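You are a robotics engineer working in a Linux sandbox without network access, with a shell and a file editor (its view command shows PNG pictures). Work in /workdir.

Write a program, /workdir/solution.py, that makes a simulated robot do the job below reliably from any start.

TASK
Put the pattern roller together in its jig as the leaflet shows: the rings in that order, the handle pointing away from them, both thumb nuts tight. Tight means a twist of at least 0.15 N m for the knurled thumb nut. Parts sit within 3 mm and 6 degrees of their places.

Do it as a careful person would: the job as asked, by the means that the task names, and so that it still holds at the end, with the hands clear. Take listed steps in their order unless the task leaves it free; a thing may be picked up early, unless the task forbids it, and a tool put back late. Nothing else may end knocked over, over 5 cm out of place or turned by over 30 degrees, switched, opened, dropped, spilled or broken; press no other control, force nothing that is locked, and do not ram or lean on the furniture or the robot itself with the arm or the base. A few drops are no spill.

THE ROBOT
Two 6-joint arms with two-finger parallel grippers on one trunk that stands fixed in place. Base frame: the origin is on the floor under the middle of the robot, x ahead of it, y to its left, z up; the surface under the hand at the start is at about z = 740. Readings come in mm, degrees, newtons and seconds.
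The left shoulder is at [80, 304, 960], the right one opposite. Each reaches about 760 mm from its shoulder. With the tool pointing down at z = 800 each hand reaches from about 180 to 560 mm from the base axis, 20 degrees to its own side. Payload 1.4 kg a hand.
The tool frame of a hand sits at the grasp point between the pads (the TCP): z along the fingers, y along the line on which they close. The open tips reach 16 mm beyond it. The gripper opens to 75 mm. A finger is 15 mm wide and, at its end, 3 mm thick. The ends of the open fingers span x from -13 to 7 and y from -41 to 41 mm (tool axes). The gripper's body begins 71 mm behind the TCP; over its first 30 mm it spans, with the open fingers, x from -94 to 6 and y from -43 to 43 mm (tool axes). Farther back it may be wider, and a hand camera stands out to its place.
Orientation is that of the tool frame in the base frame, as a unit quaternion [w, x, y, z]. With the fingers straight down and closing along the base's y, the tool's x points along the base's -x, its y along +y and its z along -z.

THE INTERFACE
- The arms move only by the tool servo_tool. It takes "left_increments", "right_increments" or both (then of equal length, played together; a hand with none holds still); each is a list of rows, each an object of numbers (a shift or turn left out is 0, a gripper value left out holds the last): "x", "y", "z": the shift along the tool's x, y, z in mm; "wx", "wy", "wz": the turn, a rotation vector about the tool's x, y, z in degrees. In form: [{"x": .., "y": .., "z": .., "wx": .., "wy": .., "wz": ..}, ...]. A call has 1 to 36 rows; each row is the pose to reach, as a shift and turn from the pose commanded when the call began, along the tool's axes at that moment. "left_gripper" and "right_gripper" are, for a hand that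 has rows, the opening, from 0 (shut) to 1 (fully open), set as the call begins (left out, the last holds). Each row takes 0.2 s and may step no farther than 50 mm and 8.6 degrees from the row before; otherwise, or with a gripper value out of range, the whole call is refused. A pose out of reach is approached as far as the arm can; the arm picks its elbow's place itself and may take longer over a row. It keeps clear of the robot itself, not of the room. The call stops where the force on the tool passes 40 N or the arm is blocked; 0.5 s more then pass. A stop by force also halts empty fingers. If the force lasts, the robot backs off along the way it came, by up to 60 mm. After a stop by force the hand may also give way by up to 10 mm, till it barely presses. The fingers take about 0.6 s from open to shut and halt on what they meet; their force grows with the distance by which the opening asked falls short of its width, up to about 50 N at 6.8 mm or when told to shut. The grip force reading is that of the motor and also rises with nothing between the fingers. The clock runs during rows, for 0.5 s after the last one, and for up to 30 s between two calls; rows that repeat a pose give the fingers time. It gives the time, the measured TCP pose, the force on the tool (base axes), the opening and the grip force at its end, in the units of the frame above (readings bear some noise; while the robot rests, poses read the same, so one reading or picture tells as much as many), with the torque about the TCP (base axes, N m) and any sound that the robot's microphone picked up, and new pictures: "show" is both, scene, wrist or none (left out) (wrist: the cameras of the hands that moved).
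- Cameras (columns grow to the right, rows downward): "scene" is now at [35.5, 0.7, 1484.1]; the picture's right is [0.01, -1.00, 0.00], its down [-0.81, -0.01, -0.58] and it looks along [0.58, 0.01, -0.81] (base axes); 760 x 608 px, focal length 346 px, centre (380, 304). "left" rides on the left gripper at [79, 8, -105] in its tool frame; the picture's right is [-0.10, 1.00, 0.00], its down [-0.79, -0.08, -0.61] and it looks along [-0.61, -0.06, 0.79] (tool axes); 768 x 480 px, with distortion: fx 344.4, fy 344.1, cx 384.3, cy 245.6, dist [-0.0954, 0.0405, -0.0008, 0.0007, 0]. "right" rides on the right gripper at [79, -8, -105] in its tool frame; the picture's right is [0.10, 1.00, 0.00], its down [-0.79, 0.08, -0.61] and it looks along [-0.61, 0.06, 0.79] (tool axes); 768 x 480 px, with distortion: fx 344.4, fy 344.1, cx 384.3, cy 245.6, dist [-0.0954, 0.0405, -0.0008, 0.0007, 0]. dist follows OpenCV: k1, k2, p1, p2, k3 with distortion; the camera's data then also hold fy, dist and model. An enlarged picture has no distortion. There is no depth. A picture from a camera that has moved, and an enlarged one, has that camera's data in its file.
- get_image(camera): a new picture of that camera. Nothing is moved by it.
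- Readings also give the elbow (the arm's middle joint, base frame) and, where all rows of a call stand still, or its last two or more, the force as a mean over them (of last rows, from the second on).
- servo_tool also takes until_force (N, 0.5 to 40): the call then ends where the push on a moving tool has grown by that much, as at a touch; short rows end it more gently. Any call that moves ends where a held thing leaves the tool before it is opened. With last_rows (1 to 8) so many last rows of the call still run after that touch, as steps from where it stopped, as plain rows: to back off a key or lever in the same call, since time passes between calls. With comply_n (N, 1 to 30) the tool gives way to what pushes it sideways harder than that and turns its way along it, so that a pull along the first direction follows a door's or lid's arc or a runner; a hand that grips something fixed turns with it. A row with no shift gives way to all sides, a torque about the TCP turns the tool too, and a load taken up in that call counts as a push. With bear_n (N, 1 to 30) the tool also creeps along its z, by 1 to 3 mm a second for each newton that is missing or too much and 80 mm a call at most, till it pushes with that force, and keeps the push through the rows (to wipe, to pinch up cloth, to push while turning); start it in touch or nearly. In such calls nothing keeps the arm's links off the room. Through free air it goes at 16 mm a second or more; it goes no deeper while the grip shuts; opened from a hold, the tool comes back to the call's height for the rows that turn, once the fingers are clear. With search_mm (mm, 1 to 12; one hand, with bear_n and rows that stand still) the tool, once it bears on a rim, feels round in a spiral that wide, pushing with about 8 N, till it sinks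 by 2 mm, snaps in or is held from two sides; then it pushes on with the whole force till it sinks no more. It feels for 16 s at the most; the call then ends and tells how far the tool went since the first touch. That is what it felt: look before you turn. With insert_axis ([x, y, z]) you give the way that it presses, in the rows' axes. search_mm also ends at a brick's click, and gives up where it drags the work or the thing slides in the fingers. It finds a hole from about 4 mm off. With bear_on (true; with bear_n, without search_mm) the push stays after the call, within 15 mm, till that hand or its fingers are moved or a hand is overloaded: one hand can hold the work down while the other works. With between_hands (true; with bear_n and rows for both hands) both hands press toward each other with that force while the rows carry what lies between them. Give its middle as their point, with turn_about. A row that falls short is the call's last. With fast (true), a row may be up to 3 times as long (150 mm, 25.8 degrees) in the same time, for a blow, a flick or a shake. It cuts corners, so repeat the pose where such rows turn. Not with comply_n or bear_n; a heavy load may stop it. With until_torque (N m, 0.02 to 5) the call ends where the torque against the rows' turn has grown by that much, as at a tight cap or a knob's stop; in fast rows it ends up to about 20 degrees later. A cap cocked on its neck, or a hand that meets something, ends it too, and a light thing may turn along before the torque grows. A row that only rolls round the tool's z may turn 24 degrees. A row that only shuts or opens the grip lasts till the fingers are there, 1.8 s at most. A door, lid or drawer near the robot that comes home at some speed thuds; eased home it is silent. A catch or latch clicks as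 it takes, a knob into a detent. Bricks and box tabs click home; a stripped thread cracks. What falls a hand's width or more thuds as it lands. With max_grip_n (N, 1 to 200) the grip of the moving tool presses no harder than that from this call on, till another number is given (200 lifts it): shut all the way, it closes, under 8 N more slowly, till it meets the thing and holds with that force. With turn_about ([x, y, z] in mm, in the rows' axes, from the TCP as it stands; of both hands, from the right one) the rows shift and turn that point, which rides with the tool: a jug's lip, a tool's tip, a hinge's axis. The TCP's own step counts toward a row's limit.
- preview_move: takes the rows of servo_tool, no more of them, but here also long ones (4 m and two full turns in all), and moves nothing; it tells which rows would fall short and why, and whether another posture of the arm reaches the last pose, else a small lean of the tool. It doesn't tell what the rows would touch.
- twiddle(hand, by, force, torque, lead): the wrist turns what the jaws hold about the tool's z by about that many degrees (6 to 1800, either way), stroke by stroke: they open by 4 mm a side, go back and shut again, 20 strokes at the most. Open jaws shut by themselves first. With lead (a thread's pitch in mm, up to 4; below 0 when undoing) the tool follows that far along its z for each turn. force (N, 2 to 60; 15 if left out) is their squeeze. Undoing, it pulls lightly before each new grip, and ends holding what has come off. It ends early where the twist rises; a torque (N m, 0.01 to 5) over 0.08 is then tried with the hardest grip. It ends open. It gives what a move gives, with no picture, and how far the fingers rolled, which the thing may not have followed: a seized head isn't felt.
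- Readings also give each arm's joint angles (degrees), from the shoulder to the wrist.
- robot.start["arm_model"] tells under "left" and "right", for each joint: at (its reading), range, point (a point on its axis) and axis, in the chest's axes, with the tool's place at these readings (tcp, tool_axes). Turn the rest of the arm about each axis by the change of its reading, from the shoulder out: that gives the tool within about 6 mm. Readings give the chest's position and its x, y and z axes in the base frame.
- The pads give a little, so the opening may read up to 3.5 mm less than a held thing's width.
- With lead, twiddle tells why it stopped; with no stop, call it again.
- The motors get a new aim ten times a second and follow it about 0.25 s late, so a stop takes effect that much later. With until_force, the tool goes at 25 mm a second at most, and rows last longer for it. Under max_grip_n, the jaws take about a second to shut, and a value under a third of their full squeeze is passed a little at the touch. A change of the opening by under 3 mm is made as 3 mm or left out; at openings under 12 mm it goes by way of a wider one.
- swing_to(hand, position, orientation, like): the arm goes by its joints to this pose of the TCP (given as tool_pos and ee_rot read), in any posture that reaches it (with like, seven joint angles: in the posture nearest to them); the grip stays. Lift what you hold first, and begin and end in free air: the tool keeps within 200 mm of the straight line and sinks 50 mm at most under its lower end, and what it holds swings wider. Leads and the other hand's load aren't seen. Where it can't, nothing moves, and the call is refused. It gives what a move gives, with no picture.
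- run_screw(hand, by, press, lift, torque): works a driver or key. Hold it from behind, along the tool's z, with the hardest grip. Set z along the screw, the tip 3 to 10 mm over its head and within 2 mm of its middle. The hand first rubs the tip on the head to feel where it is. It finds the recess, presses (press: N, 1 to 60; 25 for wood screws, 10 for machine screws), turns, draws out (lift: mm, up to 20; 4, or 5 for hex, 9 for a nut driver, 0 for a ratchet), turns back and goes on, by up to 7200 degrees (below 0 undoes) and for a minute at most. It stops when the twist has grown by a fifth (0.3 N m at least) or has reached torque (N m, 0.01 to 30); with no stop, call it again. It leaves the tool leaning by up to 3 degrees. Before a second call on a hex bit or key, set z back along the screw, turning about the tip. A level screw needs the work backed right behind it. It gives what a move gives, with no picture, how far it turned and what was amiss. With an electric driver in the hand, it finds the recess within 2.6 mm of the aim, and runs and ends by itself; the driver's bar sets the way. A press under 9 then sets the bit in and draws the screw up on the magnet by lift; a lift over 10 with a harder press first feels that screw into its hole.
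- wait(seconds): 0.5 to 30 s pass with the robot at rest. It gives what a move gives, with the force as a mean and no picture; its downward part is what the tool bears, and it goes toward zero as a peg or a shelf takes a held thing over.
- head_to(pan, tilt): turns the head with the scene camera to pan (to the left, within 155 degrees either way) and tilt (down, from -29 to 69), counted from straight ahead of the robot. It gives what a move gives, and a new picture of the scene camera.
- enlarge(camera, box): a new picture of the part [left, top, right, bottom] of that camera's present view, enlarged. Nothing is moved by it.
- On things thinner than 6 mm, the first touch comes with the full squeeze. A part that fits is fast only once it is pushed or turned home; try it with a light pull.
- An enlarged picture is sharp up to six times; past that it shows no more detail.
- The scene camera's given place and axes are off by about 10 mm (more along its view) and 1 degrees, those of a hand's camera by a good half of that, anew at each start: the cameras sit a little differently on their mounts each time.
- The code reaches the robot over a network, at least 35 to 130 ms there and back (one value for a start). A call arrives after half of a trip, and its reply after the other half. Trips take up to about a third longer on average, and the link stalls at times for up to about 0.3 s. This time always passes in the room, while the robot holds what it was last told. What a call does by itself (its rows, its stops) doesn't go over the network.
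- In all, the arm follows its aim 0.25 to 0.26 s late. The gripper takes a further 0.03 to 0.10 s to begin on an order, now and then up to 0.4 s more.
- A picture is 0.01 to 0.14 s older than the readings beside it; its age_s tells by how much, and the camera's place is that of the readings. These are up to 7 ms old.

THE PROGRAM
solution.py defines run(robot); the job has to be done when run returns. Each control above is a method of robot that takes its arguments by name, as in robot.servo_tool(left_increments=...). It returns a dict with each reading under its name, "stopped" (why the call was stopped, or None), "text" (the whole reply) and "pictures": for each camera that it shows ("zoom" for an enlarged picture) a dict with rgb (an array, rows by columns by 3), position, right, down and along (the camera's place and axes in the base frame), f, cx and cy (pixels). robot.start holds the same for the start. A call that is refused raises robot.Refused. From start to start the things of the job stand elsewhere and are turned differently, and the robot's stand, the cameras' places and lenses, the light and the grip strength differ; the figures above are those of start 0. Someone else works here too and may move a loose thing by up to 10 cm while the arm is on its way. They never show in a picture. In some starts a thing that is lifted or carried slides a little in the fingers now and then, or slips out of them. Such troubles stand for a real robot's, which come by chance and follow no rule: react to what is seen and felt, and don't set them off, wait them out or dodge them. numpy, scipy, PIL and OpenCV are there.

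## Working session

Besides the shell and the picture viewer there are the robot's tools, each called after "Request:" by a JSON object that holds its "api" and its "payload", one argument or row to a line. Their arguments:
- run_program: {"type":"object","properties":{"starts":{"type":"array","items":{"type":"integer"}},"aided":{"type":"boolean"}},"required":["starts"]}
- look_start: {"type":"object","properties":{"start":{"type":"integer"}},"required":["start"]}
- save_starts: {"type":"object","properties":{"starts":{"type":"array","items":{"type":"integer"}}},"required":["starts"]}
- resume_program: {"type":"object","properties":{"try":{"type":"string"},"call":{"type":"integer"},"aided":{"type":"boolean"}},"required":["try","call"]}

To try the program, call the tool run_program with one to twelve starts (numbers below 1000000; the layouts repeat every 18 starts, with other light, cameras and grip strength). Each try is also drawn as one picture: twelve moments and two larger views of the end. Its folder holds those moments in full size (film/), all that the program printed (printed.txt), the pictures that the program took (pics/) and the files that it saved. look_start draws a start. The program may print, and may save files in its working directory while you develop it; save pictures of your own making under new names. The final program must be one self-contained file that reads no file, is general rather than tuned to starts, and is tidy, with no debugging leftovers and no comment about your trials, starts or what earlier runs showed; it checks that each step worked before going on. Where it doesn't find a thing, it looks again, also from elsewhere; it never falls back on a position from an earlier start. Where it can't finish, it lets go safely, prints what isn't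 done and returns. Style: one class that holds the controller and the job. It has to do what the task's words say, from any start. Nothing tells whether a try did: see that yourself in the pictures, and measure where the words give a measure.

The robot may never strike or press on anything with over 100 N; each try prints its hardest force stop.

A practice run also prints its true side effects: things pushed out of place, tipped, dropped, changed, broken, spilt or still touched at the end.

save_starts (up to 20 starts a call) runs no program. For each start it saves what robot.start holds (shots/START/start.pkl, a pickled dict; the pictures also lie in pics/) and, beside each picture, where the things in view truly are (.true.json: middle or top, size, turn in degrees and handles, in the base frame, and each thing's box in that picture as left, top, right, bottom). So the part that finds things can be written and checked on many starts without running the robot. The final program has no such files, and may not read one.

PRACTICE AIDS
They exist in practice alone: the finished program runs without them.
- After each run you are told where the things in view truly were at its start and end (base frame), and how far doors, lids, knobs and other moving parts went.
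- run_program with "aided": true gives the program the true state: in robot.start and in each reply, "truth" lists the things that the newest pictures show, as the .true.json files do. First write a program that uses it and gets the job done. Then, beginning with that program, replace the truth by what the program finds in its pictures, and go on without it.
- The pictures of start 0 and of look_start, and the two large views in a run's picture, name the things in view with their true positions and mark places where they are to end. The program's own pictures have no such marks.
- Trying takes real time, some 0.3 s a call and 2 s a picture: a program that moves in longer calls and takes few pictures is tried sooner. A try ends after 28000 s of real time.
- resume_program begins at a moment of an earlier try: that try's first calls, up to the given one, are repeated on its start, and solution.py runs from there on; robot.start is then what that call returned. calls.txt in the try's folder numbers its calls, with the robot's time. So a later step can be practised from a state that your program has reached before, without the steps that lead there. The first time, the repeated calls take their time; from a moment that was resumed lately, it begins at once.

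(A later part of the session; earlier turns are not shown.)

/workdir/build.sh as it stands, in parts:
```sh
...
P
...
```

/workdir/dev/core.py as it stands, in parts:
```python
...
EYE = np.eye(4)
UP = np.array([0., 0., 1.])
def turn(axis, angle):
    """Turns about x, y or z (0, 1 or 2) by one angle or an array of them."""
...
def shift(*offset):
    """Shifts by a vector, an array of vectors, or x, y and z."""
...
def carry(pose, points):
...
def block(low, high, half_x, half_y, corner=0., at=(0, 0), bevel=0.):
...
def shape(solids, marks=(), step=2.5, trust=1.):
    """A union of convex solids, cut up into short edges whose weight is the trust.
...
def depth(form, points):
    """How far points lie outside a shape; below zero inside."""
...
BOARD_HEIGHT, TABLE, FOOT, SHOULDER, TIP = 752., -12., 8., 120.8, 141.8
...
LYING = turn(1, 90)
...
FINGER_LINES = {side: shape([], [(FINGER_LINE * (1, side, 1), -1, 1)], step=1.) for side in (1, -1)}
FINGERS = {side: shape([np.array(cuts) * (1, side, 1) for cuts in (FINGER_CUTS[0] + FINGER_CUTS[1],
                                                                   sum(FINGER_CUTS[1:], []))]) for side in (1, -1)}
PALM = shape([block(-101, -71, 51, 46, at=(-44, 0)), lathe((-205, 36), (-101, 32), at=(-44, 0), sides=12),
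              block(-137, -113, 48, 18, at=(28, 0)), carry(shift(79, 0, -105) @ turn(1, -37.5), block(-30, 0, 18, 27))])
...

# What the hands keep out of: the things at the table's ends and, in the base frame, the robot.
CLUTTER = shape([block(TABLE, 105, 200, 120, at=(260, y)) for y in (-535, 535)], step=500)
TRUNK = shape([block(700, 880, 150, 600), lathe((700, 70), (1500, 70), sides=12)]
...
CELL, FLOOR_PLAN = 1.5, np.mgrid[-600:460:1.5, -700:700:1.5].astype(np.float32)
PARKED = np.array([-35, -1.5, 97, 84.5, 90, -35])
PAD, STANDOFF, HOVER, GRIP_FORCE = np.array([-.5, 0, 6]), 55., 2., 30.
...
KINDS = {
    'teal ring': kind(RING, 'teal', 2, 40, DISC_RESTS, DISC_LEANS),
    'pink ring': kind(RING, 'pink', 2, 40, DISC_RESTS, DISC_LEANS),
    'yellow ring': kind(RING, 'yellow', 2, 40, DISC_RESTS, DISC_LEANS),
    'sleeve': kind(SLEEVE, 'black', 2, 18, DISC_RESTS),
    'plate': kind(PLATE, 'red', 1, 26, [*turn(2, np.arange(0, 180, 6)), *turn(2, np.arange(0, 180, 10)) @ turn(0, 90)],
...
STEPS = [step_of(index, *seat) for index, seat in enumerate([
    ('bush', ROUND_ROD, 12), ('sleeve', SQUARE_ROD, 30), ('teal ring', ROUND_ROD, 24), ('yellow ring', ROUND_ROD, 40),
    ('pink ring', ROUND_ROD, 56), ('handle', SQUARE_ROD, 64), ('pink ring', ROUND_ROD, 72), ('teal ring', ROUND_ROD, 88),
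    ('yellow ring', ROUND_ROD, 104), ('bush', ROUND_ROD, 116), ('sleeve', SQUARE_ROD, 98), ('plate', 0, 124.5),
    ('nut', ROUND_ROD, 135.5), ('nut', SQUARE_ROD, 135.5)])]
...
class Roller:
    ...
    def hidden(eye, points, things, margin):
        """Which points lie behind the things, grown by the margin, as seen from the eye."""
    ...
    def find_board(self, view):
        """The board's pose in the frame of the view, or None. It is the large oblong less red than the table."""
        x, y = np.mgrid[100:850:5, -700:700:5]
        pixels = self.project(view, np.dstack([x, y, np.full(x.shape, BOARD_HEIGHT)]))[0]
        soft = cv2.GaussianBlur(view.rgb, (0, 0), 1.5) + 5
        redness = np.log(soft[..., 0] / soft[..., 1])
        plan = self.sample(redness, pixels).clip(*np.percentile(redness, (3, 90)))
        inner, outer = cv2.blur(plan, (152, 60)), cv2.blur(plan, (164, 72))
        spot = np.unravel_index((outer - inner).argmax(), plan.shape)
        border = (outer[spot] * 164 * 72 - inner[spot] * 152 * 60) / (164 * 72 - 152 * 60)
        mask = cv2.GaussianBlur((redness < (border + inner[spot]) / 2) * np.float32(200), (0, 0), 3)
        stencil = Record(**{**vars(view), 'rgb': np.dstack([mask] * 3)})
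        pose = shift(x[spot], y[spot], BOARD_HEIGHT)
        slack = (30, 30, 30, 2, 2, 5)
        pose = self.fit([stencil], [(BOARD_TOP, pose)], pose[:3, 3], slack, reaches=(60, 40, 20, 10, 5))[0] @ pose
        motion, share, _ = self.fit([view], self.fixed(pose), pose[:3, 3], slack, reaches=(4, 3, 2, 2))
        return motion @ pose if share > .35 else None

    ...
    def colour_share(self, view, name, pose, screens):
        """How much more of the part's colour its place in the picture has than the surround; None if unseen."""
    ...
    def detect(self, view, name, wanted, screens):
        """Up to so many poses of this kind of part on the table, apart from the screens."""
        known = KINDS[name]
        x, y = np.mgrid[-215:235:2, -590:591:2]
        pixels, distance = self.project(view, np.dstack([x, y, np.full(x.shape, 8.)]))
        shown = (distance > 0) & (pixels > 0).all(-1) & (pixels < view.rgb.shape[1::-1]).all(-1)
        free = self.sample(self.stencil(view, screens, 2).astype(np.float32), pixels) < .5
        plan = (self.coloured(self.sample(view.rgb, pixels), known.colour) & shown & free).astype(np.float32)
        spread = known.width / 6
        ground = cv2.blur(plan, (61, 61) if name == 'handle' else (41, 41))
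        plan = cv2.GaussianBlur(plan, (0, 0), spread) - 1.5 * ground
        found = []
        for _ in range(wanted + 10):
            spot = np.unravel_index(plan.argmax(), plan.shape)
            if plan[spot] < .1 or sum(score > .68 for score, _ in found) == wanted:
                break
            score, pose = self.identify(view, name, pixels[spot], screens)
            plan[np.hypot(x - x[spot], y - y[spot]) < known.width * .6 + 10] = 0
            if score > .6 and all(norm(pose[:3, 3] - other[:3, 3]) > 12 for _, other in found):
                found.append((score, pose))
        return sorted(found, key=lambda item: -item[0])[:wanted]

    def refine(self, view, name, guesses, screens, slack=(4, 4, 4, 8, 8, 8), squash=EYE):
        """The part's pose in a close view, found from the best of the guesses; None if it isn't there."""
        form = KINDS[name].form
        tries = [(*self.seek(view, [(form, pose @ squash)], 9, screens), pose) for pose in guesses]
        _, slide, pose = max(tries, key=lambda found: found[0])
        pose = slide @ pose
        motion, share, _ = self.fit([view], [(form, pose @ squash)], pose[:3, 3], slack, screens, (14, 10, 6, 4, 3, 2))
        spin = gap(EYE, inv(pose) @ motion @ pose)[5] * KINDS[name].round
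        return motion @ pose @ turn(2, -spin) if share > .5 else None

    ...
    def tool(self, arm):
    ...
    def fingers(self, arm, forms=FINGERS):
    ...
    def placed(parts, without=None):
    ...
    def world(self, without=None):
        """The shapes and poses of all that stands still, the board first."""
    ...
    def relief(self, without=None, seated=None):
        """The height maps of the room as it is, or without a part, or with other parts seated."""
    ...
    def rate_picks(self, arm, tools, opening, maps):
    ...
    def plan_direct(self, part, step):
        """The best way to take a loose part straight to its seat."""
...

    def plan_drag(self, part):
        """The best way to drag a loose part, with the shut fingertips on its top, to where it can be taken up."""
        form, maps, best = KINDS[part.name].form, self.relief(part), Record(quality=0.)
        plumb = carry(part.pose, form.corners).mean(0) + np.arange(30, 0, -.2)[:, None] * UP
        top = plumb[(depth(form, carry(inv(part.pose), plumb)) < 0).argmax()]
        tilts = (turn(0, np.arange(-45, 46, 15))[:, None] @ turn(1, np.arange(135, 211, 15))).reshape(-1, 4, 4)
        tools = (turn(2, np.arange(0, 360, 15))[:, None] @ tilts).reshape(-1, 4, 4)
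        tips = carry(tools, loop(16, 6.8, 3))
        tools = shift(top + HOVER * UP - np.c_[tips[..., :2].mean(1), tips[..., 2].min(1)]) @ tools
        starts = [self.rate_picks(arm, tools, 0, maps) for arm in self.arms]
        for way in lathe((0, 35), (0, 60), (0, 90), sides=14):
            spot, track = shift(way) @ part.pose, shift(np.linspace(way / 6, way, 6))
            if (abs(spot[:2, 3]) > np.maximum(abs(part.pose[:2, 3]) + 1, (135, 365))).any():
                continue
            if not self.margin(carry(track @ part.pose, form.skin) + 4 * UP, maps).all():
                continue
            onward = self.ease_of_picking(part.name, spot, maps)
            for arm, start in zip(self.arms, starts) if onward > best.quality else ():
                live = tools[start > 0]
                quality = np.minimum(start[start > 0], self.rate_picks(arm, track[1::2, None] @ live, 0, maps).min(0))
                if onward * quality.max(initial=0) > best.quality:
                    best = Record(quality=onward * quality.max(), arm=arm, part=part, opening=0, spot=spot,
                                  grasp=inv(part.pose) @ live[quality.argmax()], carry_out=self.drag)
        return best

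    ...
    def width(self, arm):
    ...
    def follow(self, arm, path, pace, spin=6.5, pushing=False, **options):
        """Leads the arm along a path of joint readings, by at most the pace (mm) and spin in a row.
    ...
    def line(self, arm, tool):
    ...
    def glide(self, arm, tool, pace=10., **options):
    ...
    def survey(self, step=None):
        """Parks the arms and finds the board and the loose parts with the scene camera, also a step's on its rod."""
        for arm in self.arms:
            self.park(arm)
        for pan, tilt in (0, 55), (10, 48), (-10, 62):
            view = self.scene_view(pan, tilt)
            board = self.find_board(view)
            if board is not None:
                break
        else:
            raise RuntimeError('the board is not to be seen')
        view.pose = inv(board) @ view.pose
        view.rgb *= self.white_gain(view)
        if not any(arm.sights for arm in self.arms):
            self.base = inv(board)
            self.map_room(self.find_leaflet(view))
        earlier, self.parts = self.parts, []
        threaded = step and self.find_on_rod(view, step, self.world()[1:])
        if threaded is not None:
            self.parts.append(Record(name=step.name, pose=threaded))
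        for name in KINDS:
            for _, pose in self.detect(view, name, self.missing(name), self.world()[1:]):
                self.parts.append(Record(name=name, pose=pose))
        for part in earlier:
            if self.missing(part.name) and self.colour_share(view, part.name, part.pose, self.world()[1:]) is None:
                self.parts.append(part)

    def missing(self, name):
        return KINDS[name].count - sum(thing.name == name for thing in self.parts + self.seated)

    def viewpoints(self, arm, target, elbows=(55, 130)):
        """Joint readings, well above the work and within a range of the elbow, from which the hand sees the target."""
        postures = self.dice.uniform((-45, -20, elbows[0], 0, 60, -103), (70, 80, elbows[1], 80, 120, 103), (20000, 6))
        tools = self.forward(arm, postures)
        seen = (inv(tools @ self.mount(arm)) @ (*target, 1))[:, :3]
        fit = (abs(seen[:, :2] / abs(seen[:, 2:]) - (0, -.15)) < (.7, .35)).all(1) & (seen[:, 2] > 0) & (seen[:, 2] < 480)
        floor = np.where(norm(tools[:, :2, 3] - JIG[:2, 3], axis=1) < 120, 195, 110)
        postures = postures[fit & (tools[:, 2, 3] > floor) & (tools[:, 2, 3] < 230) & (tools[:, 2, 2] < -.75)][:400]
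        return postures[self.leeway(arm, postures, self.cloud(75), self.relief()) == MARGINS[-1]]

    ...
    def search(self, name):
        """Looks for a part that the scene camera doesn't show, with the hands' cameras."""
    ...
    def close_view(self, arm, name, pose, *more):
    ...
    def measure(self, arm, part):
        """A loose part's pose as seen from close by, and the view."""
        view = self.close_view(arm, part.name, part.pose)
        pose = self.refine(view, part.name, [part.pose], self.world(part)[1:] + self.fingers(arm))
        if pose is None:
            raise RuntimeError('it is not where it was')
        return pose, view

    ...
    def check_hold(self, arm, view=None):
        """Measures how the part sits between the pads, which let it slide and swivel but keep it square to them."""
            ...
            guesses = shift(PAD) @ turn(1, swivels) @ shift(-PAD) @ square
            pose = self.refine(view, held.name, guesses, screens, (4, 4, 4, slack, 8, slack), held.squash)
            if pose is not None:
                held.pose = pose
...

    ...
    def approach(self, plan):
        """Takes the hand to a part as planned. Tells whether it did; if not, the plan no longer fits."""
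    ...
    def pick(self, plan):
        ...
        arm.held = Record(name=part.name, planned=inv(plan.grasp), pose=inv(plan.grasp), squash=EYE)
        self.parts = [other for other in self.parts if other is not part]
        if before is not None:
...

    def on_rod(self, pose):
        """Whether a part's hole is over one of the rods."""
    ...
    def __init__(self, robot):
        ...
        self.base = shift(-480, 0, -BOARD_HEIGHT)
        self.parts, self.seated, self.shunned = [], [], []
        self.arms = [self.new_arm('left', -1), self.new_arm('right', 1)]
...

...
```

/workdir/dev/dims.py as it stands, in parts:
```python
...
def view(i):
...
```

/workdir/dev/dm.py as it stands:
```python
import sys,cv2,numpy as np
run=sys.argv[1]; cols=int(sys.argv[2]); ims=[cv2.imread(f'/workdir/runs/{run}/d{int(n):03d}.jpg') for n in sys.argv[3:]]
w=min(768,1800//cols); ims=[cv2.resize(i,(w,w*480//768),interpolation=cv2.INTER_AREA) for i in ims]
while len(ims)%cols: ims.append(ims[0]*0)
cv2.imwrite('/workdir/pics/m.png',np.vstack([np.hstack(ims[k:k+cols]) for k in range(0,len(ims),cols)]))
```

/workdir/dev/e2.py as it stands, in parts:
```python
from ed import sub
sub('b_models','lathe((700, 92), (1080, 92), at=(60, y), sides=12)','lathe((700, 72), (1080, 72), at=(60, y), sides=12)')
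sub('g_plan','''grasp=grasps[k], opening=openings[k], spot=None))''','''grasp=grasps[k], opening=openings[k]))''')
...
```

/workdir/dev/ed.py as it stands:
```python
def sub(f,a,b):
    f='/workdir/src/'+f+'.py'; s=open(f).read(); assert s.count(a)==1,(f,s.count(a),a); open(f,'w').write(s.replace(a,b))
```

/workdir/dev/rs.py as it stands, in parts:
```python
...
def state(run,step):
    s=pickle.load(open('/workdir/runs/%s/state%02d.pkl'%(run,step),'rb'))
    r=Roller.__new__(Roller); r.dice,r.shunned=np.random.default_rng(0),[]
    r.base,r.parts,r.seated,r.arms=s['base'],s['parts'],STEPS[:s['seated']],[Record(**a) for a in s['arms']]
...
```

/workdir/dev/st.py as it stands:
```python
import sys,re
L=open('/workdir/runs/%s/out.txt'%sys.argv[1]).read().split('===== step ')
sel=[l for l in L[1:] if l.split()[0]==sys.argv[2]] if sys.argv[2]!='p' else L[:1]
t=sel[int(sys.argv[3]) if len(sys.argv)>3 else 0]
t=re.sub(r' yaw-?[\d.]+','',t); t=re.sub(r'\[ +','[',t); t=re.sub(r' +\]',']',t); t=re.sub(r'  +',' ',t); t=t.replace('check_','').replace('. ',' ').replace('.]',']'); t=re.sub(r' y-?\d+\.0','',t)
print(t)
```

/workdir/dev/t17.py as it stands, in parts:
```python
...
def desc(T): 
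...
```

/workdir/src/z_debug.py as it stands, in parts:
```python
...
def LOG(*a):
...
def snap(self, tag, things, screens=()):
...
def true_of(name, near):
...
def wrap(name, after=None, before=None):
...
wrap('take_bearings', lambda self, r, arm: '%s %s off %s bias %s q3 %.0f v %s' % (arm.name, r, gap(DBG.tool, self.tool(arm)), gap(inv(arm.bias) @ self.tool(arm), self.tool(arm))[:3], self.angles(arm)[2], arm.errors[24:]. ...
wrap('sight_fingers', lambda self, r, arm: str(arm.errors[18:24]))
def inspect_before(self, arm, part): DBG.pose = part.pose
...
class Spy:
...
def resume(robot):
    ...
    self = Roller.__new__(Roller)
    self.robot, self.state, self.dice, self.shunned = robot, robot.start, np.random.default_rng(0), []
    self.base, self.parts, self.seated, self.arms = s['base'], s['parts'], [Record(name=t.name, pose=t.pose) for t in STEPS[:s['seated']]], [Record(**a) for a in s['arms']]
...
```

```bash
cd /workdir && sed -n 75,112p runs/030_start9/out.txt | cut -c1-210; cd dev; python st.py 030_start9 4 | head -30; python dm.py 030_start9 1 1; python -c "
import cv2
im=cv2.imread('/workdir/runs/030_start9/d001.jpg'); print(im.shape); cv2.imwrite('/workdir/pics/m.png',cv2.resize(im,None,fx=.45,fy=.45,interpolation=cv2.INTER_AREA))"
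```

```text
       plan bush right q0.57 open 0 [80.  -2.8 24.3] h-15 l11 r45 drag to [ 86.9 -84.8   4.1] ax[-0.  0.] yaw0.0
       travel right to [ 56.6 -35.4  61.9] h-15 l11 r45 pace [ 4. 36. 36.]
 207.9 take_bearings: right True off [-0.6 -1.1  1.8 -0.1 -0.2 -0. ] bias [-0.1 -0.3  0.4] q3 65 v [7. 6. 2.] [89]
 207.9 inspect: bush [87.   6.9  4.1] ax[-0.  0.] yaw0.0 moved [ 0.1  0.2 -0.   0.   0.  -0. ] #11 TRUE [87.  7.  4.] t0 y31.0 [98]
 211.3 inspect: bush [87.6  7.   4.1] ax[-0.  0.] yaw0.0 moved [ 0.7  0.   0.  -0.  -0.   0. ] #12 TRUE [87.  7.  4.] t0 y31.0 [100]
 224.6 !! inspect: it is not where it was [0.]
     #13
       travel right to [-303.8 -518.2  268.8] h8 l-1 r1 pace [ 4. 36. 36.]
 233.7 find_on_rod: None score 0.19 at seat 0.18 median -0.07 #14 TRUE [87.  7.  4.] t0 y31.0 
 233.7 survey: #15 teal ring [-28. 366.   8.]; teal ring [-115.  361.    8.]; pink ring [ 84. 137.   8.]; pink ring [ 42. 207.   8.]; yellow ring [-96. 213.   8.]; yellow ring [-24.  79.   8.]; sleeve [ -97. -2
       plan bush right q0.54 open 0 [80.1 -3.2 24.3] h-15 l11 r45 drag to [ 86.9 -85.3   4.1] ax[-0.  0.] yaw-0.4
       travel right to [ 56.6 -35.8  61.9] h-15 l11 r45 pace [ 4. 36. 36.]
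 271.6 take_bearings: right True off [-0.2 -0.   0.1  0.1  0.  -0.1] bias [-0.2 -0.3  0.3] q3 64 v [7. 6. 3.] [90]
 271.6 inspect: bush [86.8  6.4  4.1] ax[-0.  0.] yaw-0.4 moved [-0.1  0.2 -0.   0.   0.  -0. ] #16 TRUE [87.  7.  4.] t0 y31.0 [97]
 274.0 inspect: bush [87.3  6.9  4.1] ax[-0.  0.] yaw-0.4 moved [ 0.5  0.5  0.  -0.  -0.   0. ] #17 TRUE [87.  7.  4.] t0 y31.0 [99]
 288.2 !! inspect: it is not where it was [0.]
     #18
       travel right to [-304.8 -517.7  268.5] h8 l-1 r1 pace [ 4. 36. 36.]
 297.2 find_on_rod: None score 0.18 at seat 0.18 median -0.06 #19 TRUE [87.  6.  4.] t0 y31.0 
 297.2 survey: #20 teal ring [-28. 366.   8.]; teal ring [-115.  361.    8.]; pink ring [ 42. 207.   8.]; pink ring [ 84. 137.   8.]; yellow ring [-96. 213.   8.]; yellow ring [-24.  79.   8.]; sleeve [ -97. -2
       plan bush right q0.60 open 0 [79.  -3.8 24.4] h0 l21 r45 drag to [ 87.  -85.6   4.1] ax[-0.  0.] yaw-0.7
       travel right to [ 51.5 -37.5  58.1] h-0 l21 r45 pace [ 4. 36. 36.]
 332.3 take_bearings: right True off [ 0.   0.5  0.3  0.1 -0.1  0.1] bias [-0.2  0.2  0.4] q3 75 v [7. 6. 3.] [91]
 332.3 inspect: bush [87.1  6.3  4.1] ax[-0.  0.] yaw-0.7 moved [ 0.1  0.3 -0.   0.   0.  -0. ] #21 TRUE [87.  6.  4.] t0 y31.0 [90]
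 335.4 inspect: bush [87.2  6.3  4.1] ax[-0.  0.] yaw-0.7 moved [ 0.1  0.   0.  -0.  -0.   0. ] #22 TRUE [87.  6.  4.] t0 y31.0 [94]
 349.5 inspect: bush [ 90.8 -84.   18.2] ax[20.2  0. ] yaw-0.8 moved [ 3.7  1.2 14.2 -0.  20.2  0. ] #23 TRUE [87.  6.  4.] t0 y32.0 [55]
       plan bush right q0.78 open 37 [ 91.4 -86.5  33. ] h28 l37 r10 relay to [-92.1  -7.2   4. ] ax[0. 0.] yaw14.4
       travel right to [  65.5 -108.5   76.2] h28 l37 r10 pace [ 4. 18. 23.]
 364.7 take_bearings: right True off [-0.4  0.  -0.3  0.   0.1  0.1] bias [-0.4  0.2  0.1] q3 60 v [7. 6. 3.] [84]
 364.7 inspect: bush [ 97.  -88.5  27.4] ax[31.6  0. ] yaw-0.9 moved [ 6.2 -4.5  9.2  0.  11.3 -0. ] #24 TRUE [87.  6.  4.] t0 y32.0 [53]
 364.7 approach: NO [84 53]
===== step 0 bush time 364.7 real 505 TRUE [ 0.  0. 71.] t0 y-90.0
       plan bush left q0.88 open 37 [ 20.4 144.7  18.5] h1 l30 r0 
       travel right to [-302.8 -519.1  268. ] h8 l-1 r1 pace [ 4. 36. 36.]
       travel left to [ -7.2 144.2  66.1] h1 l30 r0 pace [ 4. 36. 36.]
 377.7 take_bearings: left True off [ 0.3 -0.5  3.1 -0.  -0.6 -0.3] bias [-0.1 -0.5  1.8] q3 91 v [-19.  -3.  10.] [87]
 377.7 inspect: bush [ 24.  144.9   4.1] ax[-0. -0.] yaw1.0 moved [ 0.1  0.1 -0.  -0.   0.  -0. ] #25 TRUE [ 24. 145.   4.] t0 y131.0 [93]
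 380.1 inspect: bush [ 23.7 144.5   4.1] ax[-0.  0.] yaw1.0 moved [-0.3 -0.4  0.  -0.   0.   0. ] #26 TRUE [ 24. 145.   4.] t0 y131.0 [86]
4 pink ring time 574.1 real 884 TRUE [0 0 71] t0
 plan pink ring left q0.96 open 55 [81.4 139.5 18.2] h-49 l35 r-0 
 travel left to [60.7 163.3 63.3] h-49 l35 r-0 pace [4 19 34]
 579.6 take_bearings: left True off [-2.5 -1.7 1.7 0 0.1 -0.2] bias [-1.5 0.2 1.8] q3 64 v [-19 -2 11] [83]
 579.6 inspect: pink ring [84 136.7 8.1] ax[-0 0] moved [0.1 0.1 -0 0 0 0] #88 TRUE [84 137 8] t0 [85]
 582.0 inspect: pink ring [85.1 137.2 8.1] ax[-0 0] moved [1.1 0.4 0 -0 -0 0] #89 TRUE [84 137 8] t0 [92]
 587.3 gauge_squash: scale 0.958 [91 93 93]
 589.3 hold: slid [0 0 -0 0] w 36.7 F [4 0 -1] #90 TRUE [83 137 29] t1 [91]
 travel left to [32.6 47.8 170.8] h-50 l35 r0 pace [4 26 36]
 592.9 take_bearings: left True off [2.8 -0.3 -2.1 0.1 0.2 -0] bias [0.7 -0 -0.3] q3 52 v [-19 -2 11] [86]
 592.9 aim: [1.2 26.4 160] ax[0.5 -0.4] corr [-0.7 1.2 1.4] slid [1 0.1 -1.3 0.4] F [5 -1 0] #91 TRUE [3 24 158] t0 [87 84]
 594.8 aim: [1.2 23.9 152.5] ax[0.1 -0.1] corr [-0.9 1.2 1.4] slid [-0.8 -0.1 1.1 -0.3] F [5 -1 1] #92 TRUE [2 23 151] t0 [89 86]
 596.0 aim: [0.1 25.1 153.4] ax[-0.1 0] corr [-1.1 1.4 1] slid [-0.1 -0 0.1 0] F [11 -2 0] #93 TRUE [1 24 152] t0 [88 85]
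 598.2 hold: SINK [2.5 24.5 149.8] ax[-1.1 0.2] slid [-0.1 0 0.1 -0.1] w 36.7 F [-1 -0 2] #94 TRUE [4 24 150] t1 [90]
 599.5 aim: [0.5 26.1 155.7] ax[0 -0.1] corr [-0.8 1.2 1.5] slid [0.9 0.1 -1.2 0.3] F [-4 0 -1] #95 TRUE [2 24 154] t0 [88 88]
 600.8 aim: [0.6 23.5 152.9] ax[0 0.2] corr [-0.8 1.2 1.4] slid [-0.9 -0.1 1.2 -0.3] F [4 -1 1] #96 TRUE [1 22 151] t0 [89 81]
 602.0 aim: [-0.8 24.3 151.8] ax[0.2 0.1] corr [-1.1 1 1.4] slid [-0 0 0 0] F [5 -2 0] #97 TRUE [0 23 150] t0 [88 84]
 603.2 aim: [-0.4 24.7 151.7] ax[0.1 -0] corr [-1.1 1 1.4] slid [-0.1 -0 0.1 -0] F [2 -0 -2] #98 TRUE [0 24 150] t0 [88 87]
 605.3 hold: SINK [0.1 25.4 147.4] ax[-0.1 -0.1] slid [0.1 0 -0.1 0] w 36.7 F [-1 -0 -0] #99 TRUE [1 24 146] t0 [89]
 607.0 hold: SINK [0.2 25.3 142] ax[-0.1 -0.1] slid [0 -0 -0 0] w 36.7 F [-0 -0 0] #100 TRUE [1 24 141] t0 [89]
 608.3 aim: [-1.6 26.8 133.9] ax[0.1 -0.4] corr [-1.3 0.9 1.2] slid [1 0.1 -1.4 0.3] F [3 -1 0] #101 TRUE [0 24 133] t0 [85 87]
 609.5 aim: [-0.3 25.4 131.4] ax[-0.3 -0] corr [-1.5 0.8 0.9] slid [-0.4 -0.1 0.5 -0.1] F [-3 2 -1] #102 TRUE [1 24 131] t0 [81 84]
 612.3 hold: SINK [3.9 25.1 128.9] ax[-4.1 3.8] slid [-0.6 -0 0.9 -0.2] w 36.7 F [-3 2 3] #103 TRUE [5 24 130] t6 [89]
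 613.6 aim: [0.1 25.9 134.4] ax[0.1 0] corr [-1.1 0.3 1.7] slid [1.2 0.1 -1.6 0.3] F [-11 3 -2] #104 TRUE [2 24 133] t0 [86 81]
 614.8 aim: [-0.3 25.8 132.2] ax[0.2 0.1] corr [-1.2 0.9 1.3] slid [-0 -0 0.1 0] F [-0 0 1] #105 TRUE [1 24 131] t0 [82 79]
 617.4 hold: SINK [4.9 24.6 129.4] ax[-4.5 4] slid [-1.2 -0.1 1.6 -0.4] w 36.7 F [-5 3 4] #106 TRUE [6 24 130] t6 [91]
 618.7 aim: [-0.3 25.4 133.8] ax[0.1 -0.5] corr [-0.9 0.4 1.8] slid [1 0.1 -1.4 0.3] F [-6 2 -3] #107 TRUE [1 24 132] t0 [85 77]
 621.7 hold: SINK [3.6 23.6 129.3] ax[-4 4.4] slid [-1 -0.1 1.3 -0.1] w 36.7 F [-3 2 4] #108 TRUE [4 24 130] t6 [88]
 623.0 aim: [-1.5 26.4 131.4] ax[0.5 0.2] corr [-1.6 0.6 0.6] slid [0.9 0.1 -1.2 0.3] F [7 -2 1] #109 TRUE [0 24 131] t1 [85 81]
 624.2 aim: [-0.3 25.5 131.6] ax[0.1 -0.5] corr [-1.2 0.3 1.6] slid [0.1 0 -0.2 0] F [-1 0 -0] #110 TRUE [1 24 130] t0 [79 77]
(1216, 3040, 3)
```

View /workdir/pics/m.png

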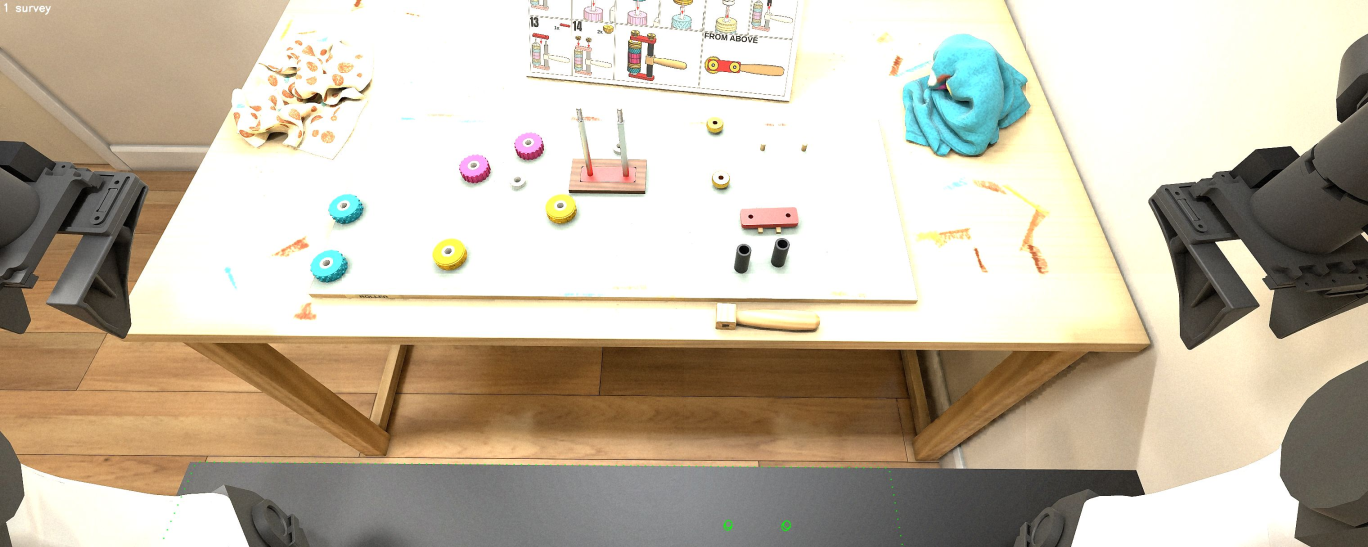

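```bash
cd /workdir/dev && python st.py 030_start14 13 | head -24; python st.py 030_start9 5 | tail -12; python - <<'E'
import glob,re,numpy as np,collections
S=collections.defaultdict(list)
for f in glob.glob('/workdir/runs/0[23][06]_*/out.txt'):
    for l in open(f):
        m=re.search(r' inspect: (\w+).*\[ *(\d+)\]$',l)
        if m and '!!' not in l: S[m[1]].append(int(m[2]))
for k,v in S.items(): print(k,len(v),sorted(v)[:8],np.median(v))
E
```

```text
13 nut time 704.6 real 1262 TRUE [0 0 71] t0
 plan nut left q0.99 open 39 [-94.1 -69.9 18.7] h-110 l20 r0 
 travel left to [-87.8 -52.1 70.4] h-110 l20 r-0 pace [4 36 36]
 714.9 take_bearings: left True off [-1.5 1.2 1.5 -0.1 -0.2 -0.6] bias [-0.3 0.4 0.6] q3 111 v [0 0 0] [92]
 714.9 inspect: nut [-94.9 -71.6 7.1] ax[-0 -0] moved [0 0.6 -0 0 -0 -0] #179 TRUE [-95 -72 7] t0 [84]
 717.2 inspect: nut [-95.4 -72.1 7.1] ax[-0 -0] moved [-0.5 -0.5 -0 -0 0 -0] #180 TRUE [-95 -72 7] t0 [88]
 722.2 hold: slid [0.1 -0.1 -0.5 0.1] w 22.8 F [0 -1 -2] #181 TRUE [-97 -70 29] t0 [80]
 travel left to [34.6 -2.7 170] h-80 l20 r0 pace [4 31 36]
 SOUND heard: thud
 726.0 !! servo: it slipped out of the fingers []
 726.0 !! follow: it slipped out of the fingers []
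 726.0 !! follow: it slipped out of the fingers []
 726.0 !! go_to: it slipped out of the fingers []
 726.0 !! thread: it slipped out of the fingers []
 726.0 !! install: it slipped out of the fingers [92.2 84.4 88.5 80.2]
 travel left to [-154.3 378 269.5] h1 l-1 r0 pace [4 36 36]
 731.7 find_on_rod: None score 0.13 at seat 0.12 median 0.05 #182 TRUE [0 25 141] t0 
 731.7 survey: #183 nut [25 -84 7] [92 59 50]

 696.5 hold: SINK [0 -24.9 99.5] ax[0.1 -0] slid [-0 -0 -0 -0] w 20.9 F [-3 -2 2] #139 TRUE [1 -77 98] t180 [97]
 698.3 hold: SINK [0.3 -25 88] ax[0 -0] slid [0 0 -0 0.1] w 20.9 F [-2 -2 2] #140 TRUE [1 -76 87] t180 [94]
 700.0 hold: SINK [0.5 -25.2 76.4] ax[0 -0.1] slid [-0 0 0 -0.1] w 20.9 F [1 0 2] #141 TRUE [1 -76 75] t180 [96]
 701.8 hold: SINK [0.2 -24.8 65.9] ax[0.2 -0.2] slid [0 0 -0.1 -0.3] w 20.9 F [-2 -2 1] #142 TRUE [1 -76 65] t180 [93]
 release at [26.7 -61.6 67.9] h91 l-0 r-75 [35.2 -4.8 65.9] ax[0.2 -0.2]
 704.9 find_on_rod: None score 0.42 at seat 0.41 median 0.13 #143 TRUE [1 -76 63] t178 
 704.9 !! thread: it is not to be seen on its rod [96.8 94.2 96.4 92.5]
 704.9 !! install: it is not to be seen on its rod [96.8 94.2 96.4 92.5]
 travel right to [-302.6 -518.2 269.1] h8 l-1 r1 pace [4 36 36]
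 714.8 find_on_rod: 0.7289390034409138 score 0.62 at seat 0.62 median 0.08 #144 TRUE [1 -76 63] t178 [77 77 78]
 714.8 survey: #145 handle [35 -5 65]; teal ring [-52 316 8]; pink ring [42 207 8]; yellow ring [-24 79 8]; sleeve [-106 -160 22]; plate [-35 -200 9]; nut [27 -137 7]; nut [128 -131 7]; bush [246 -256 -1] [55 43 56]

bush 58 [53, 55, 84, 85, 86, 87, 87, 87] 92.5
sleeve 44 [81, 82, 84, 87, 89, 89, 89, 89] 97.0
teal 52 [84, 85, 86, 86, 88, 88, 88, 89] 91.0
yellow 45 [86, 86, 87, 88, 88, 89, 89, 89] 92.0
pink 46 [75, 78, 80, 80, 82, 82, 82, 83] 86.0
handle 24 [78, 78, 83, 86, 89, 93, 93, 93] 94.0
plate 16 [94, 97, 97, 98, 98, 98, 98, 98] 98.0
nut 29 [71, 72, 73, 76, 77, 78, 80, 82] 85.0
```

```bash
cd /workdir/dev && cat > e4.py <<'E'
from ed import sub
sub('g_plan','''        """The best way to drag a loose part, with the shut fingertips on its top, to where it can be taken up."""
        form, maps, best = KINDS[part.name].form, self.relief(part), Record(quality=0.)
''','''        """The best way to drag a loose part, with the shut fingertips on its top, to where it can be taken up."""
        form, best = KINDS[part.name].form, Record(quality=0.)
        maps, below = self.relief(part), self.relief(part, [other for other in self.seated if other.name != 'handle'])
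''')
sub('g_plan','self.rate_picks(arm, tools, 0, maps)','self.rate_touches(arm, tools, below)')
sub('g_plan','4 * UP, maps).all()','4 * UP, below).all()')
sub('g_plan','self.rate_picks(arm, track[1::2, None] @ live, 0, maps)','self.rate_touches(arm, track[1::2, None] @ live, below)')
sub('g_plan','''    def plan_drag(self, part):''','''    def rate_touches(self, arm, tools, maps):
        """The quality of poses for the shut hand, which may reach in under the seated handle."""
        quality = self.rate_picks(arm, tools, 0, maps)
        for _, pose in self.placed(part for part in self.seated if part.name == 'handle'):
            spine = carry(inv(tools) @ pose @ LYING, np.arange(0, 110, 9)[:, None] * UP)
            spine = spine[..., None, :] + np.linspace(0, STANDOFF, 4)[:, None] * UP
            quality *= np.min([depth(form, spine) for form in (PALM, *FINGERS.values())], (0, -2, -1)) > 15
        return quality

    def plan_drag(self, part):''')
sub('d_scene','spot = np.unravel_index((outer - inner).argmax(), plan.shape)','spot = np.unravel_index(np.where(x > 300, outer - inner, -1).argmax(), plan.shape)')
sub('b_models','''# What the hands keep out of: the things at the table's ends and, in the base frame, the robot.
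CLUTTER = shape([block(TABLE, 105, 200, 120, at=(260, y)) for y in (-535, 535)], step=500)''',
'''# What the hands keep out of: the things at the table's ends, all beyond them and, in the base frame, the robot.
CLUTTER = shape([block(TABLE, 105, 200, 120, at=(260, y)) for y in (-535, 535)]
                + [block(TABLE, 600, 600, 50, at=(0, y)) for y in (-660, 660)], step=500)''')
sub('b_models','PARKED = np.array([-35, -1.5, 97, 84.5, 90, -35])','PARKED = np.array([-28, -1.5, 97, 84.5, 90, -28])')
# false finds
sub('e_parts','''        """The part's pose in a close view, found from the best of the guesses; None if it isn't there."""''',
'''        """The part's pose in a close view, found from the best of the guesses, and the share of its outline seen."""''')
sub('e_parts','return motion @ pose @ turn(2, -spin) if share > .5 else None','return motion @ pose @ turn(2, -spin), share')
sub('i_look','''            pose = self.refine(view, held.name, guesses, screens, (4, 4, 4, slack, 8, slack), held.squash)
            if pose is not None:''','''            pose, share = self.refine(view, held.name, guesses, screens, (4, 4, 4, slack, 8, slack), held.squash)
            if share > .5:''')
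sub('i_look','''        pose = self.refine(view, part.name, [part.pose], self.world(part)[1:] + self.fingers(arm))
        if pose is None:
''','''        pose, share = self.refine(view, part.name, [part.pose], self.world(part)[1:] + self.fingers(arm))
        if share < .6:
            self.forget(part)
            self.doubted.append(part.pose[:3, 3])
''')
sub('i_look','''    def viewpoints(self''','''    def forget(self, part):
        self.parts = [other for other in self.parts if other is not part]

    def viewpoints(self''')
sub('j_work','self.parts = [other for other in self.parts if other is not part]','self.forget(part)')
sub('y_main','self.parts = [other for other in self.parts if other is not part]','self.forget(part)')
sub('y_main','self.parts, self.seated, self.shunned = [], [], []','self.parts, self.seated, self.shunned, self.doubted = [], [], [], []')
sub('z_debug','np.random.default_rng(0), []','np.random.default_rng(0), []; self.doubted = []')
sub('e_parts','''            if score > .6 and all(''','''            if score:
                score -= .1 * sum(norm(pose[:3, 3] - place) < 8 for place in self.doubted)
            if score > .6 and all(''')
sub('i_look','''        for name in KINDS:
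            for _, pose in self.detect(view, name, self.missing(name), self.world()[1:]):
                self.parts.append(Record(name=name, pose=pose))
        for part in earlier:
            if self.missing(part.name) and self.colour_share(view, part.name, part.pose, self.world()[1:]) is None:
                self.parts.append(part)
''','''        for name in KINDS:
            screens, wanted = self.world()[1:], self.missing(name)
            found = self.detect(view, name, wanted, screens)
            for form, pose in self.placed(part for part in earlier if part.name == name and not self.on_rod(part.pose)):
                unseen = self.hidden(view.pose[:3, 3], carry(pose, form.skin), screens, -.5).mean() > .4
                if unseen and all(norm(pose[:3, 3] - other[:3, 3]) > 12 for _, other in found):
                    found.append((.7, pose))
            self.parts += [Record(name=name, pose=pose) for _, pose in sorted(found, key=lambda item: -item[0])[:wanted]]
''')
sub('z_debug',"wrap('sight_fingers'","wrap('detect', lambda self, r, view, name, wanted, screens: '%s %s' % (name, [(round(s, 2), p[:3, 3].round()) for s, p in r]) if len(r) < wanted or any(s < .78 for s, _ in r) else None)\nwrap('sight_fingers'")
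E
python e4.py && sed -i 's/r.dice,r.shunned=np.random.default_rng(0),\[\]/r.dice,r.shunned,r.doubted=np.random.default_rng(0),[],[]/' rs.py && cat > t35.py <<'E'
from rs import *
from t17 import desc
for run in ('030_start14','026_start3','026_start4'):
  r=state(run,13); p=r.parts[0]
  for a in r.arms: a.bias=EYE
  for xy in (25,-84),(35,-60),(50,-70),(76,20),(80,0):
    p.pose=shift(*xy,7.05)
    t=time.time(); d=r.plan_direct(p,STEPS[13]); pl=r.plan_drag(p); print(run,xy,'direct %.2f drag %.2f %.1fs'%(d.quality,pl.quality,time.time()-t),(pl.arm.name,desc(p.pose@pl.grasp),pl.spot[:3,3]) if pl.quality else '')
E
python t35.py; cat > dragt.py <<'E'
def run(robot):
    self = resume(Spy(robot))
    self.survey()
    part = min(self.parts, key=lambda p: norm(p.pose[:2, 3] - (87, 7)))
    plan = self.plan_drag(part); arm = plan.arm
    self.approach(plan)
    for d in (0, 1, 2, 3, 4, 5, 6, 7, 8):
        self.follow(arm, self.line(arm, shift(0, -2 * d, -d) @ part.pose @ plan.grasp), 1., pushing=True)
        self.close_view(arm, part.name, part.pose)
        LOG(d, self.tool(arm)[:3, 3], self.state[arm.name + '_wrist_force'], self.width(arm), snap(self, 'drag', self.fingers(arm, FINGER_LINES)), true_of('bush', part.pose[:3, 3]))
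    self.glide(arm, self.tool(arm) @ shift(0, 0, -STANDOFF))
E
cd .. && ./build.sh resume 030_start9 0 dev/dragt.py
```

```text
030_start14 (25, -84) direct 0.00 drag 1.00 16.2s ('left', 'h-150 l-29 r 15', array([ -9.71, -76.08,   7.05]))
030_start14 (35, -60) direct 0.00 drag 1.00 10.1s ('left', 'h-105 l  0 r 45', array([-24.5 , -46.42,   7.05]))
030_start14 (50, -70) direct 0.00 drag 1.00 9.6s ('right', 'h  -0 l-11 r 45', array([  50.  , -131.03,    7.05]))
030_start14 (76, 20) direct 0.00 drag 1.00 5.4s ('left', 'h -75 l 38 r-30', array([103.83,  -2.2 ,   7.05]))
030_start14 (80, 0) direct 0.00 drag 1.00 5.1s ('right', 'h  -0 l  0 r 45', array([107.83,  22.2 ,   7.05]))
026_start3 (25, -84) direct 0.00 drag 1.00 10.0s ('left', 'h-150 l-26 r 30', array([ -9.71, -91.92,   7.05]))
026_start3 (35, -60) direct 0.00 drag 1.00 7.6s ('left', 'h-120 l-11 r 45', array([-24.5 , -46.42,   7.05]))
026_start3 (50, -70) direct 0.00 drag 0.82 7.7s ('right', 'h -30 l-21 r 45', array([ 84.71, -62.08,   7.05]))
026_start3 (76, 20) direct 0.00 drag 1.00 4.8s ('left', 'h -60 l 30 r-45', array([110.71,  27.92,   7.05]))
026_start3 (80, 0) direct 0.00 drag 1.00 4.9s ('right', 'h -75 l-30 r  0', array([114.71,   7.92,   7.05]))
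026_start4 (25, -84) direct 0.00 drag 1.00 13.0s ('left', 'h  30 l 30 r-45', array([ -9.71, -76.08,   7.05]))
026_start4 (35, -60) direct 0.00 drag 1.00 6.5s ('left', 'h-135 l-21 r 45', array([-24.5 , -46.42,   7.05]))
026_start4 (50, -70) direct 0.00 drag 0.00 5.9s 
026_start4 (76, 20) direct 0.00 drag 0.25 3.0s ('left', 'h -60 l 38 r-30', array([ 76.  , 111.54,   7.05]))
026_start4 (80, 0) direct 0.00 drag 0.11 2.9s ('right', 'h  30 l 26 r 30', array([119.72, -82.48,   7.05]))
time 364.7 [['246', '363.7', 's', 'servo_tool'], ['248', '364.7', 's', 'servo_tool']]
```

Request:
{"api": "resume_program", "payload": {
  "try": "runs/030_start9",
  "call": 248,
  "aided": true
}}

```text
start 9: the program ran to its end; ended at 423 s after 44 calls; force stops 0; side effects: none; picture: runs/031_start9/film.png
truly, at the start (base frame, mm): white bush middle [559.0, 215.0, 756.0], turned 131.0 degrees; teal pattern ring middle [507.0, 436.0, 760.0], turned -73.0 degrees; yellow pattern ring middle [511.0, 149.0, 760.0], turned -90.0 degrees; pink pattern ring middle [577.0, 277.0, 760.0], turned 85.0 degrees; pink pattern ring middle [619.0, 207.0, 760.0], turned -128.0 degrees; teal pattern ring middle [420.0, 431.0, 760.0], turned 139.0 degrees; yellow pattern ring middle [439.0, 283.0, 760.0], turned 53.0 degrees; white bush middle [622.0, 77.0, 756.0], turned 31.0 degrees; black sleeve middle [438.0, -138.0, 774.0], turned -144.0 degrees; black sleeve middle [429.0, -90.0, 774.0], turned -49.0 degrees; wooden handle middle [358.0, -119.0, 752.0], turned -92.0 degrees; side plate middle [500.0, -130.0, 761.0], turned -87.0 degrees; knurled thumb nut middle [562.0, -67.0, 759.0], turned 77.0 degrees; knurled thumb nut middle [663.0, -61.0, 759.0], turned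 -117.0 degrees; roller frame middle [570.0, 90.0, 823.0], turned -90.0 degrees; roller project board middle [535.0, 70.0, 753.0], turned -90.0 degrees
truly, at the end (base frame, mm): white bush middle [559.0, 215.0, 756.0], turned 131.0 degrees; teal pattern ring middle [507.0, 436.0, 760.0], turned -74.0 degrees; yellow pattern ring middle [511.0, 149.0, 760.0], turned -90.0 degrees; pink pattern ring middle [577.0, 277.0, 760.0], turned 85.0 degrees; pink pattern ring middle [619.0, 207.0, 760.0], turned -128.0 degrees; teal pattern ring middle [420.0, 431.0, 760.0], turned 139.0 degrees; yellow pattern ring middle [439.0, 283.0, 760.0], turned 53.0 degrees; white bush middle [622.0, 76.0, 756.0], turned 32.0 degrees; black sleeve middle [438.0, -138.0, 774.0], turned -144.0 degrees; black sleeve middle [429.0, -90.0, 774.0], turned -49.0 degrees; wooden handle middle [358.0, -119.0, 752.0], turned -92.0 degrees; side plate middle [500.0, -130.0, 761.0], turned -87.0 degrees; knurled thumb nut middle [562.0, -67.0, 759.0], turned 77.0 degrees; knurled thumb nut middle [663.0, -61.0, 759.0], turned -117.0 degrees; roller frame middle [570.0, 90.0, 823.0], turned -90.0 degrees; roller project board middle [535.0, 70.0, 753.0], turned -90.0 degrees
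```

```bash
cd /workdir && cut -c1-200 runs/031_start9/out.txt; cd dev; python dm.py 031_start9 2 4 7 9 12
```

```text
       travel left to [-289.2  359.8  270.2] h-2 l5 r1 pace [ 4.  8. 13.]
       travel right to [-286.4 -492.3  268.4] h8 l-1 r1 pace [ 4. 36. 36.]
 373.4 detect: pink ring [(0.76, array([ 42., 207.,   8.])), (0.76, array([ 84., 137.,   8.]))] [93 95 95]
 373.4 detect: bush [(0.83, array([ 24., 145.,   4.])), (0.77, array([87.,  6.,  4.]))] [86 89 90]
 373.4 survey: #1 teal ring [-28. 366.   8.]; teal ring [-115.  361.    8.]; pink ring [ 42. 207.   8.]; pink ring [ 84. 137.   8.]; yellow ring [-24.  79.   8.]; yellow ring [-96. 213.   8.]; sleeve 
       plan bush right q0.60 open 0 [79.1 -4.  24.4] h0 l21 r45 drag to [ 87.1 -85.8   4.1] ax[-0. -0.] yaw-0.2
       travel right to [ 51.6 -37.7  58. ] h-0 l21 r45 pace [ 4. 36. 36.]
 397.4 take_bearings: right True off [ 0.7  0.1  0.  -0.1 -0.1 -0.1] bias [0.1 0.2 0.1] q3 75 v [7. 6. 3.] [91]
 397.4 inspect: bush [87.2  6.1  4.1] ax[-0.  0.] yaw-0.2 moved [ 0.1  0.3 -0.  -0.   0.  -0. ] #2 TRUE [87.  6.  4.] t0 y32.0 [93]
 399.5 inspect: bush [86.7  6.4  4.1] ax[-0.  0.] yaw-0.2 moved [-0.5  0.3  0.  -0.  -0.   0. ] #3 TRUE [87.  6.  4.] t0 y32.0 [92]
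0 [78.7 -3.6 23.7] [-2.7, -1.0, 0.0] 0.0 #4 TRUE [87.  6.  4.] t0 y32.0
1 [78.8 -4.4 22.9] [4.9, 2.1, -1.6] 0.0 #5 TRUE [87.  6.  4.] t0 y32.0
2 [79.6 -5.7 22.7] [3.2, 1.7, -0.8] 0.0 #6 TRUE [87.  6.  4.] t0 y32.0
3 [79.7 -6.9 23. ] [5.8, 3.0, 0.3] 0.0 #7 TRUE [87.  6.  4.] t0 y32.0
4 [79.4 -8.8 22.7] [4.6, 3.1, -0.7] 0.0 #8 TRUE [87.  6.  4.] t0 y32.0
5 [ 79.3 -10.1  22.4] [-1.3, -1.2, -0.5] 0.0 #9 TRUE [87.  6.  4.] t0 y32.0
6 [ 80.3 -12.2  22.3] [5.2, 3.1, 0.6] 0.0 #10 TRUE [87.  6.  4.] t0 y32.0
7 [ 80.7 -14.8  21.1] [-8.5, -3.6, 3.1] 0.0 #11 TRUE [87.  6.  4.] t0 y32.0
8 [ 78.1 -18.6  15.3] [5.4, 3.0, -0.8] 0.0 #12 TRUE [87.  6.  4.] t0 y32.0
```

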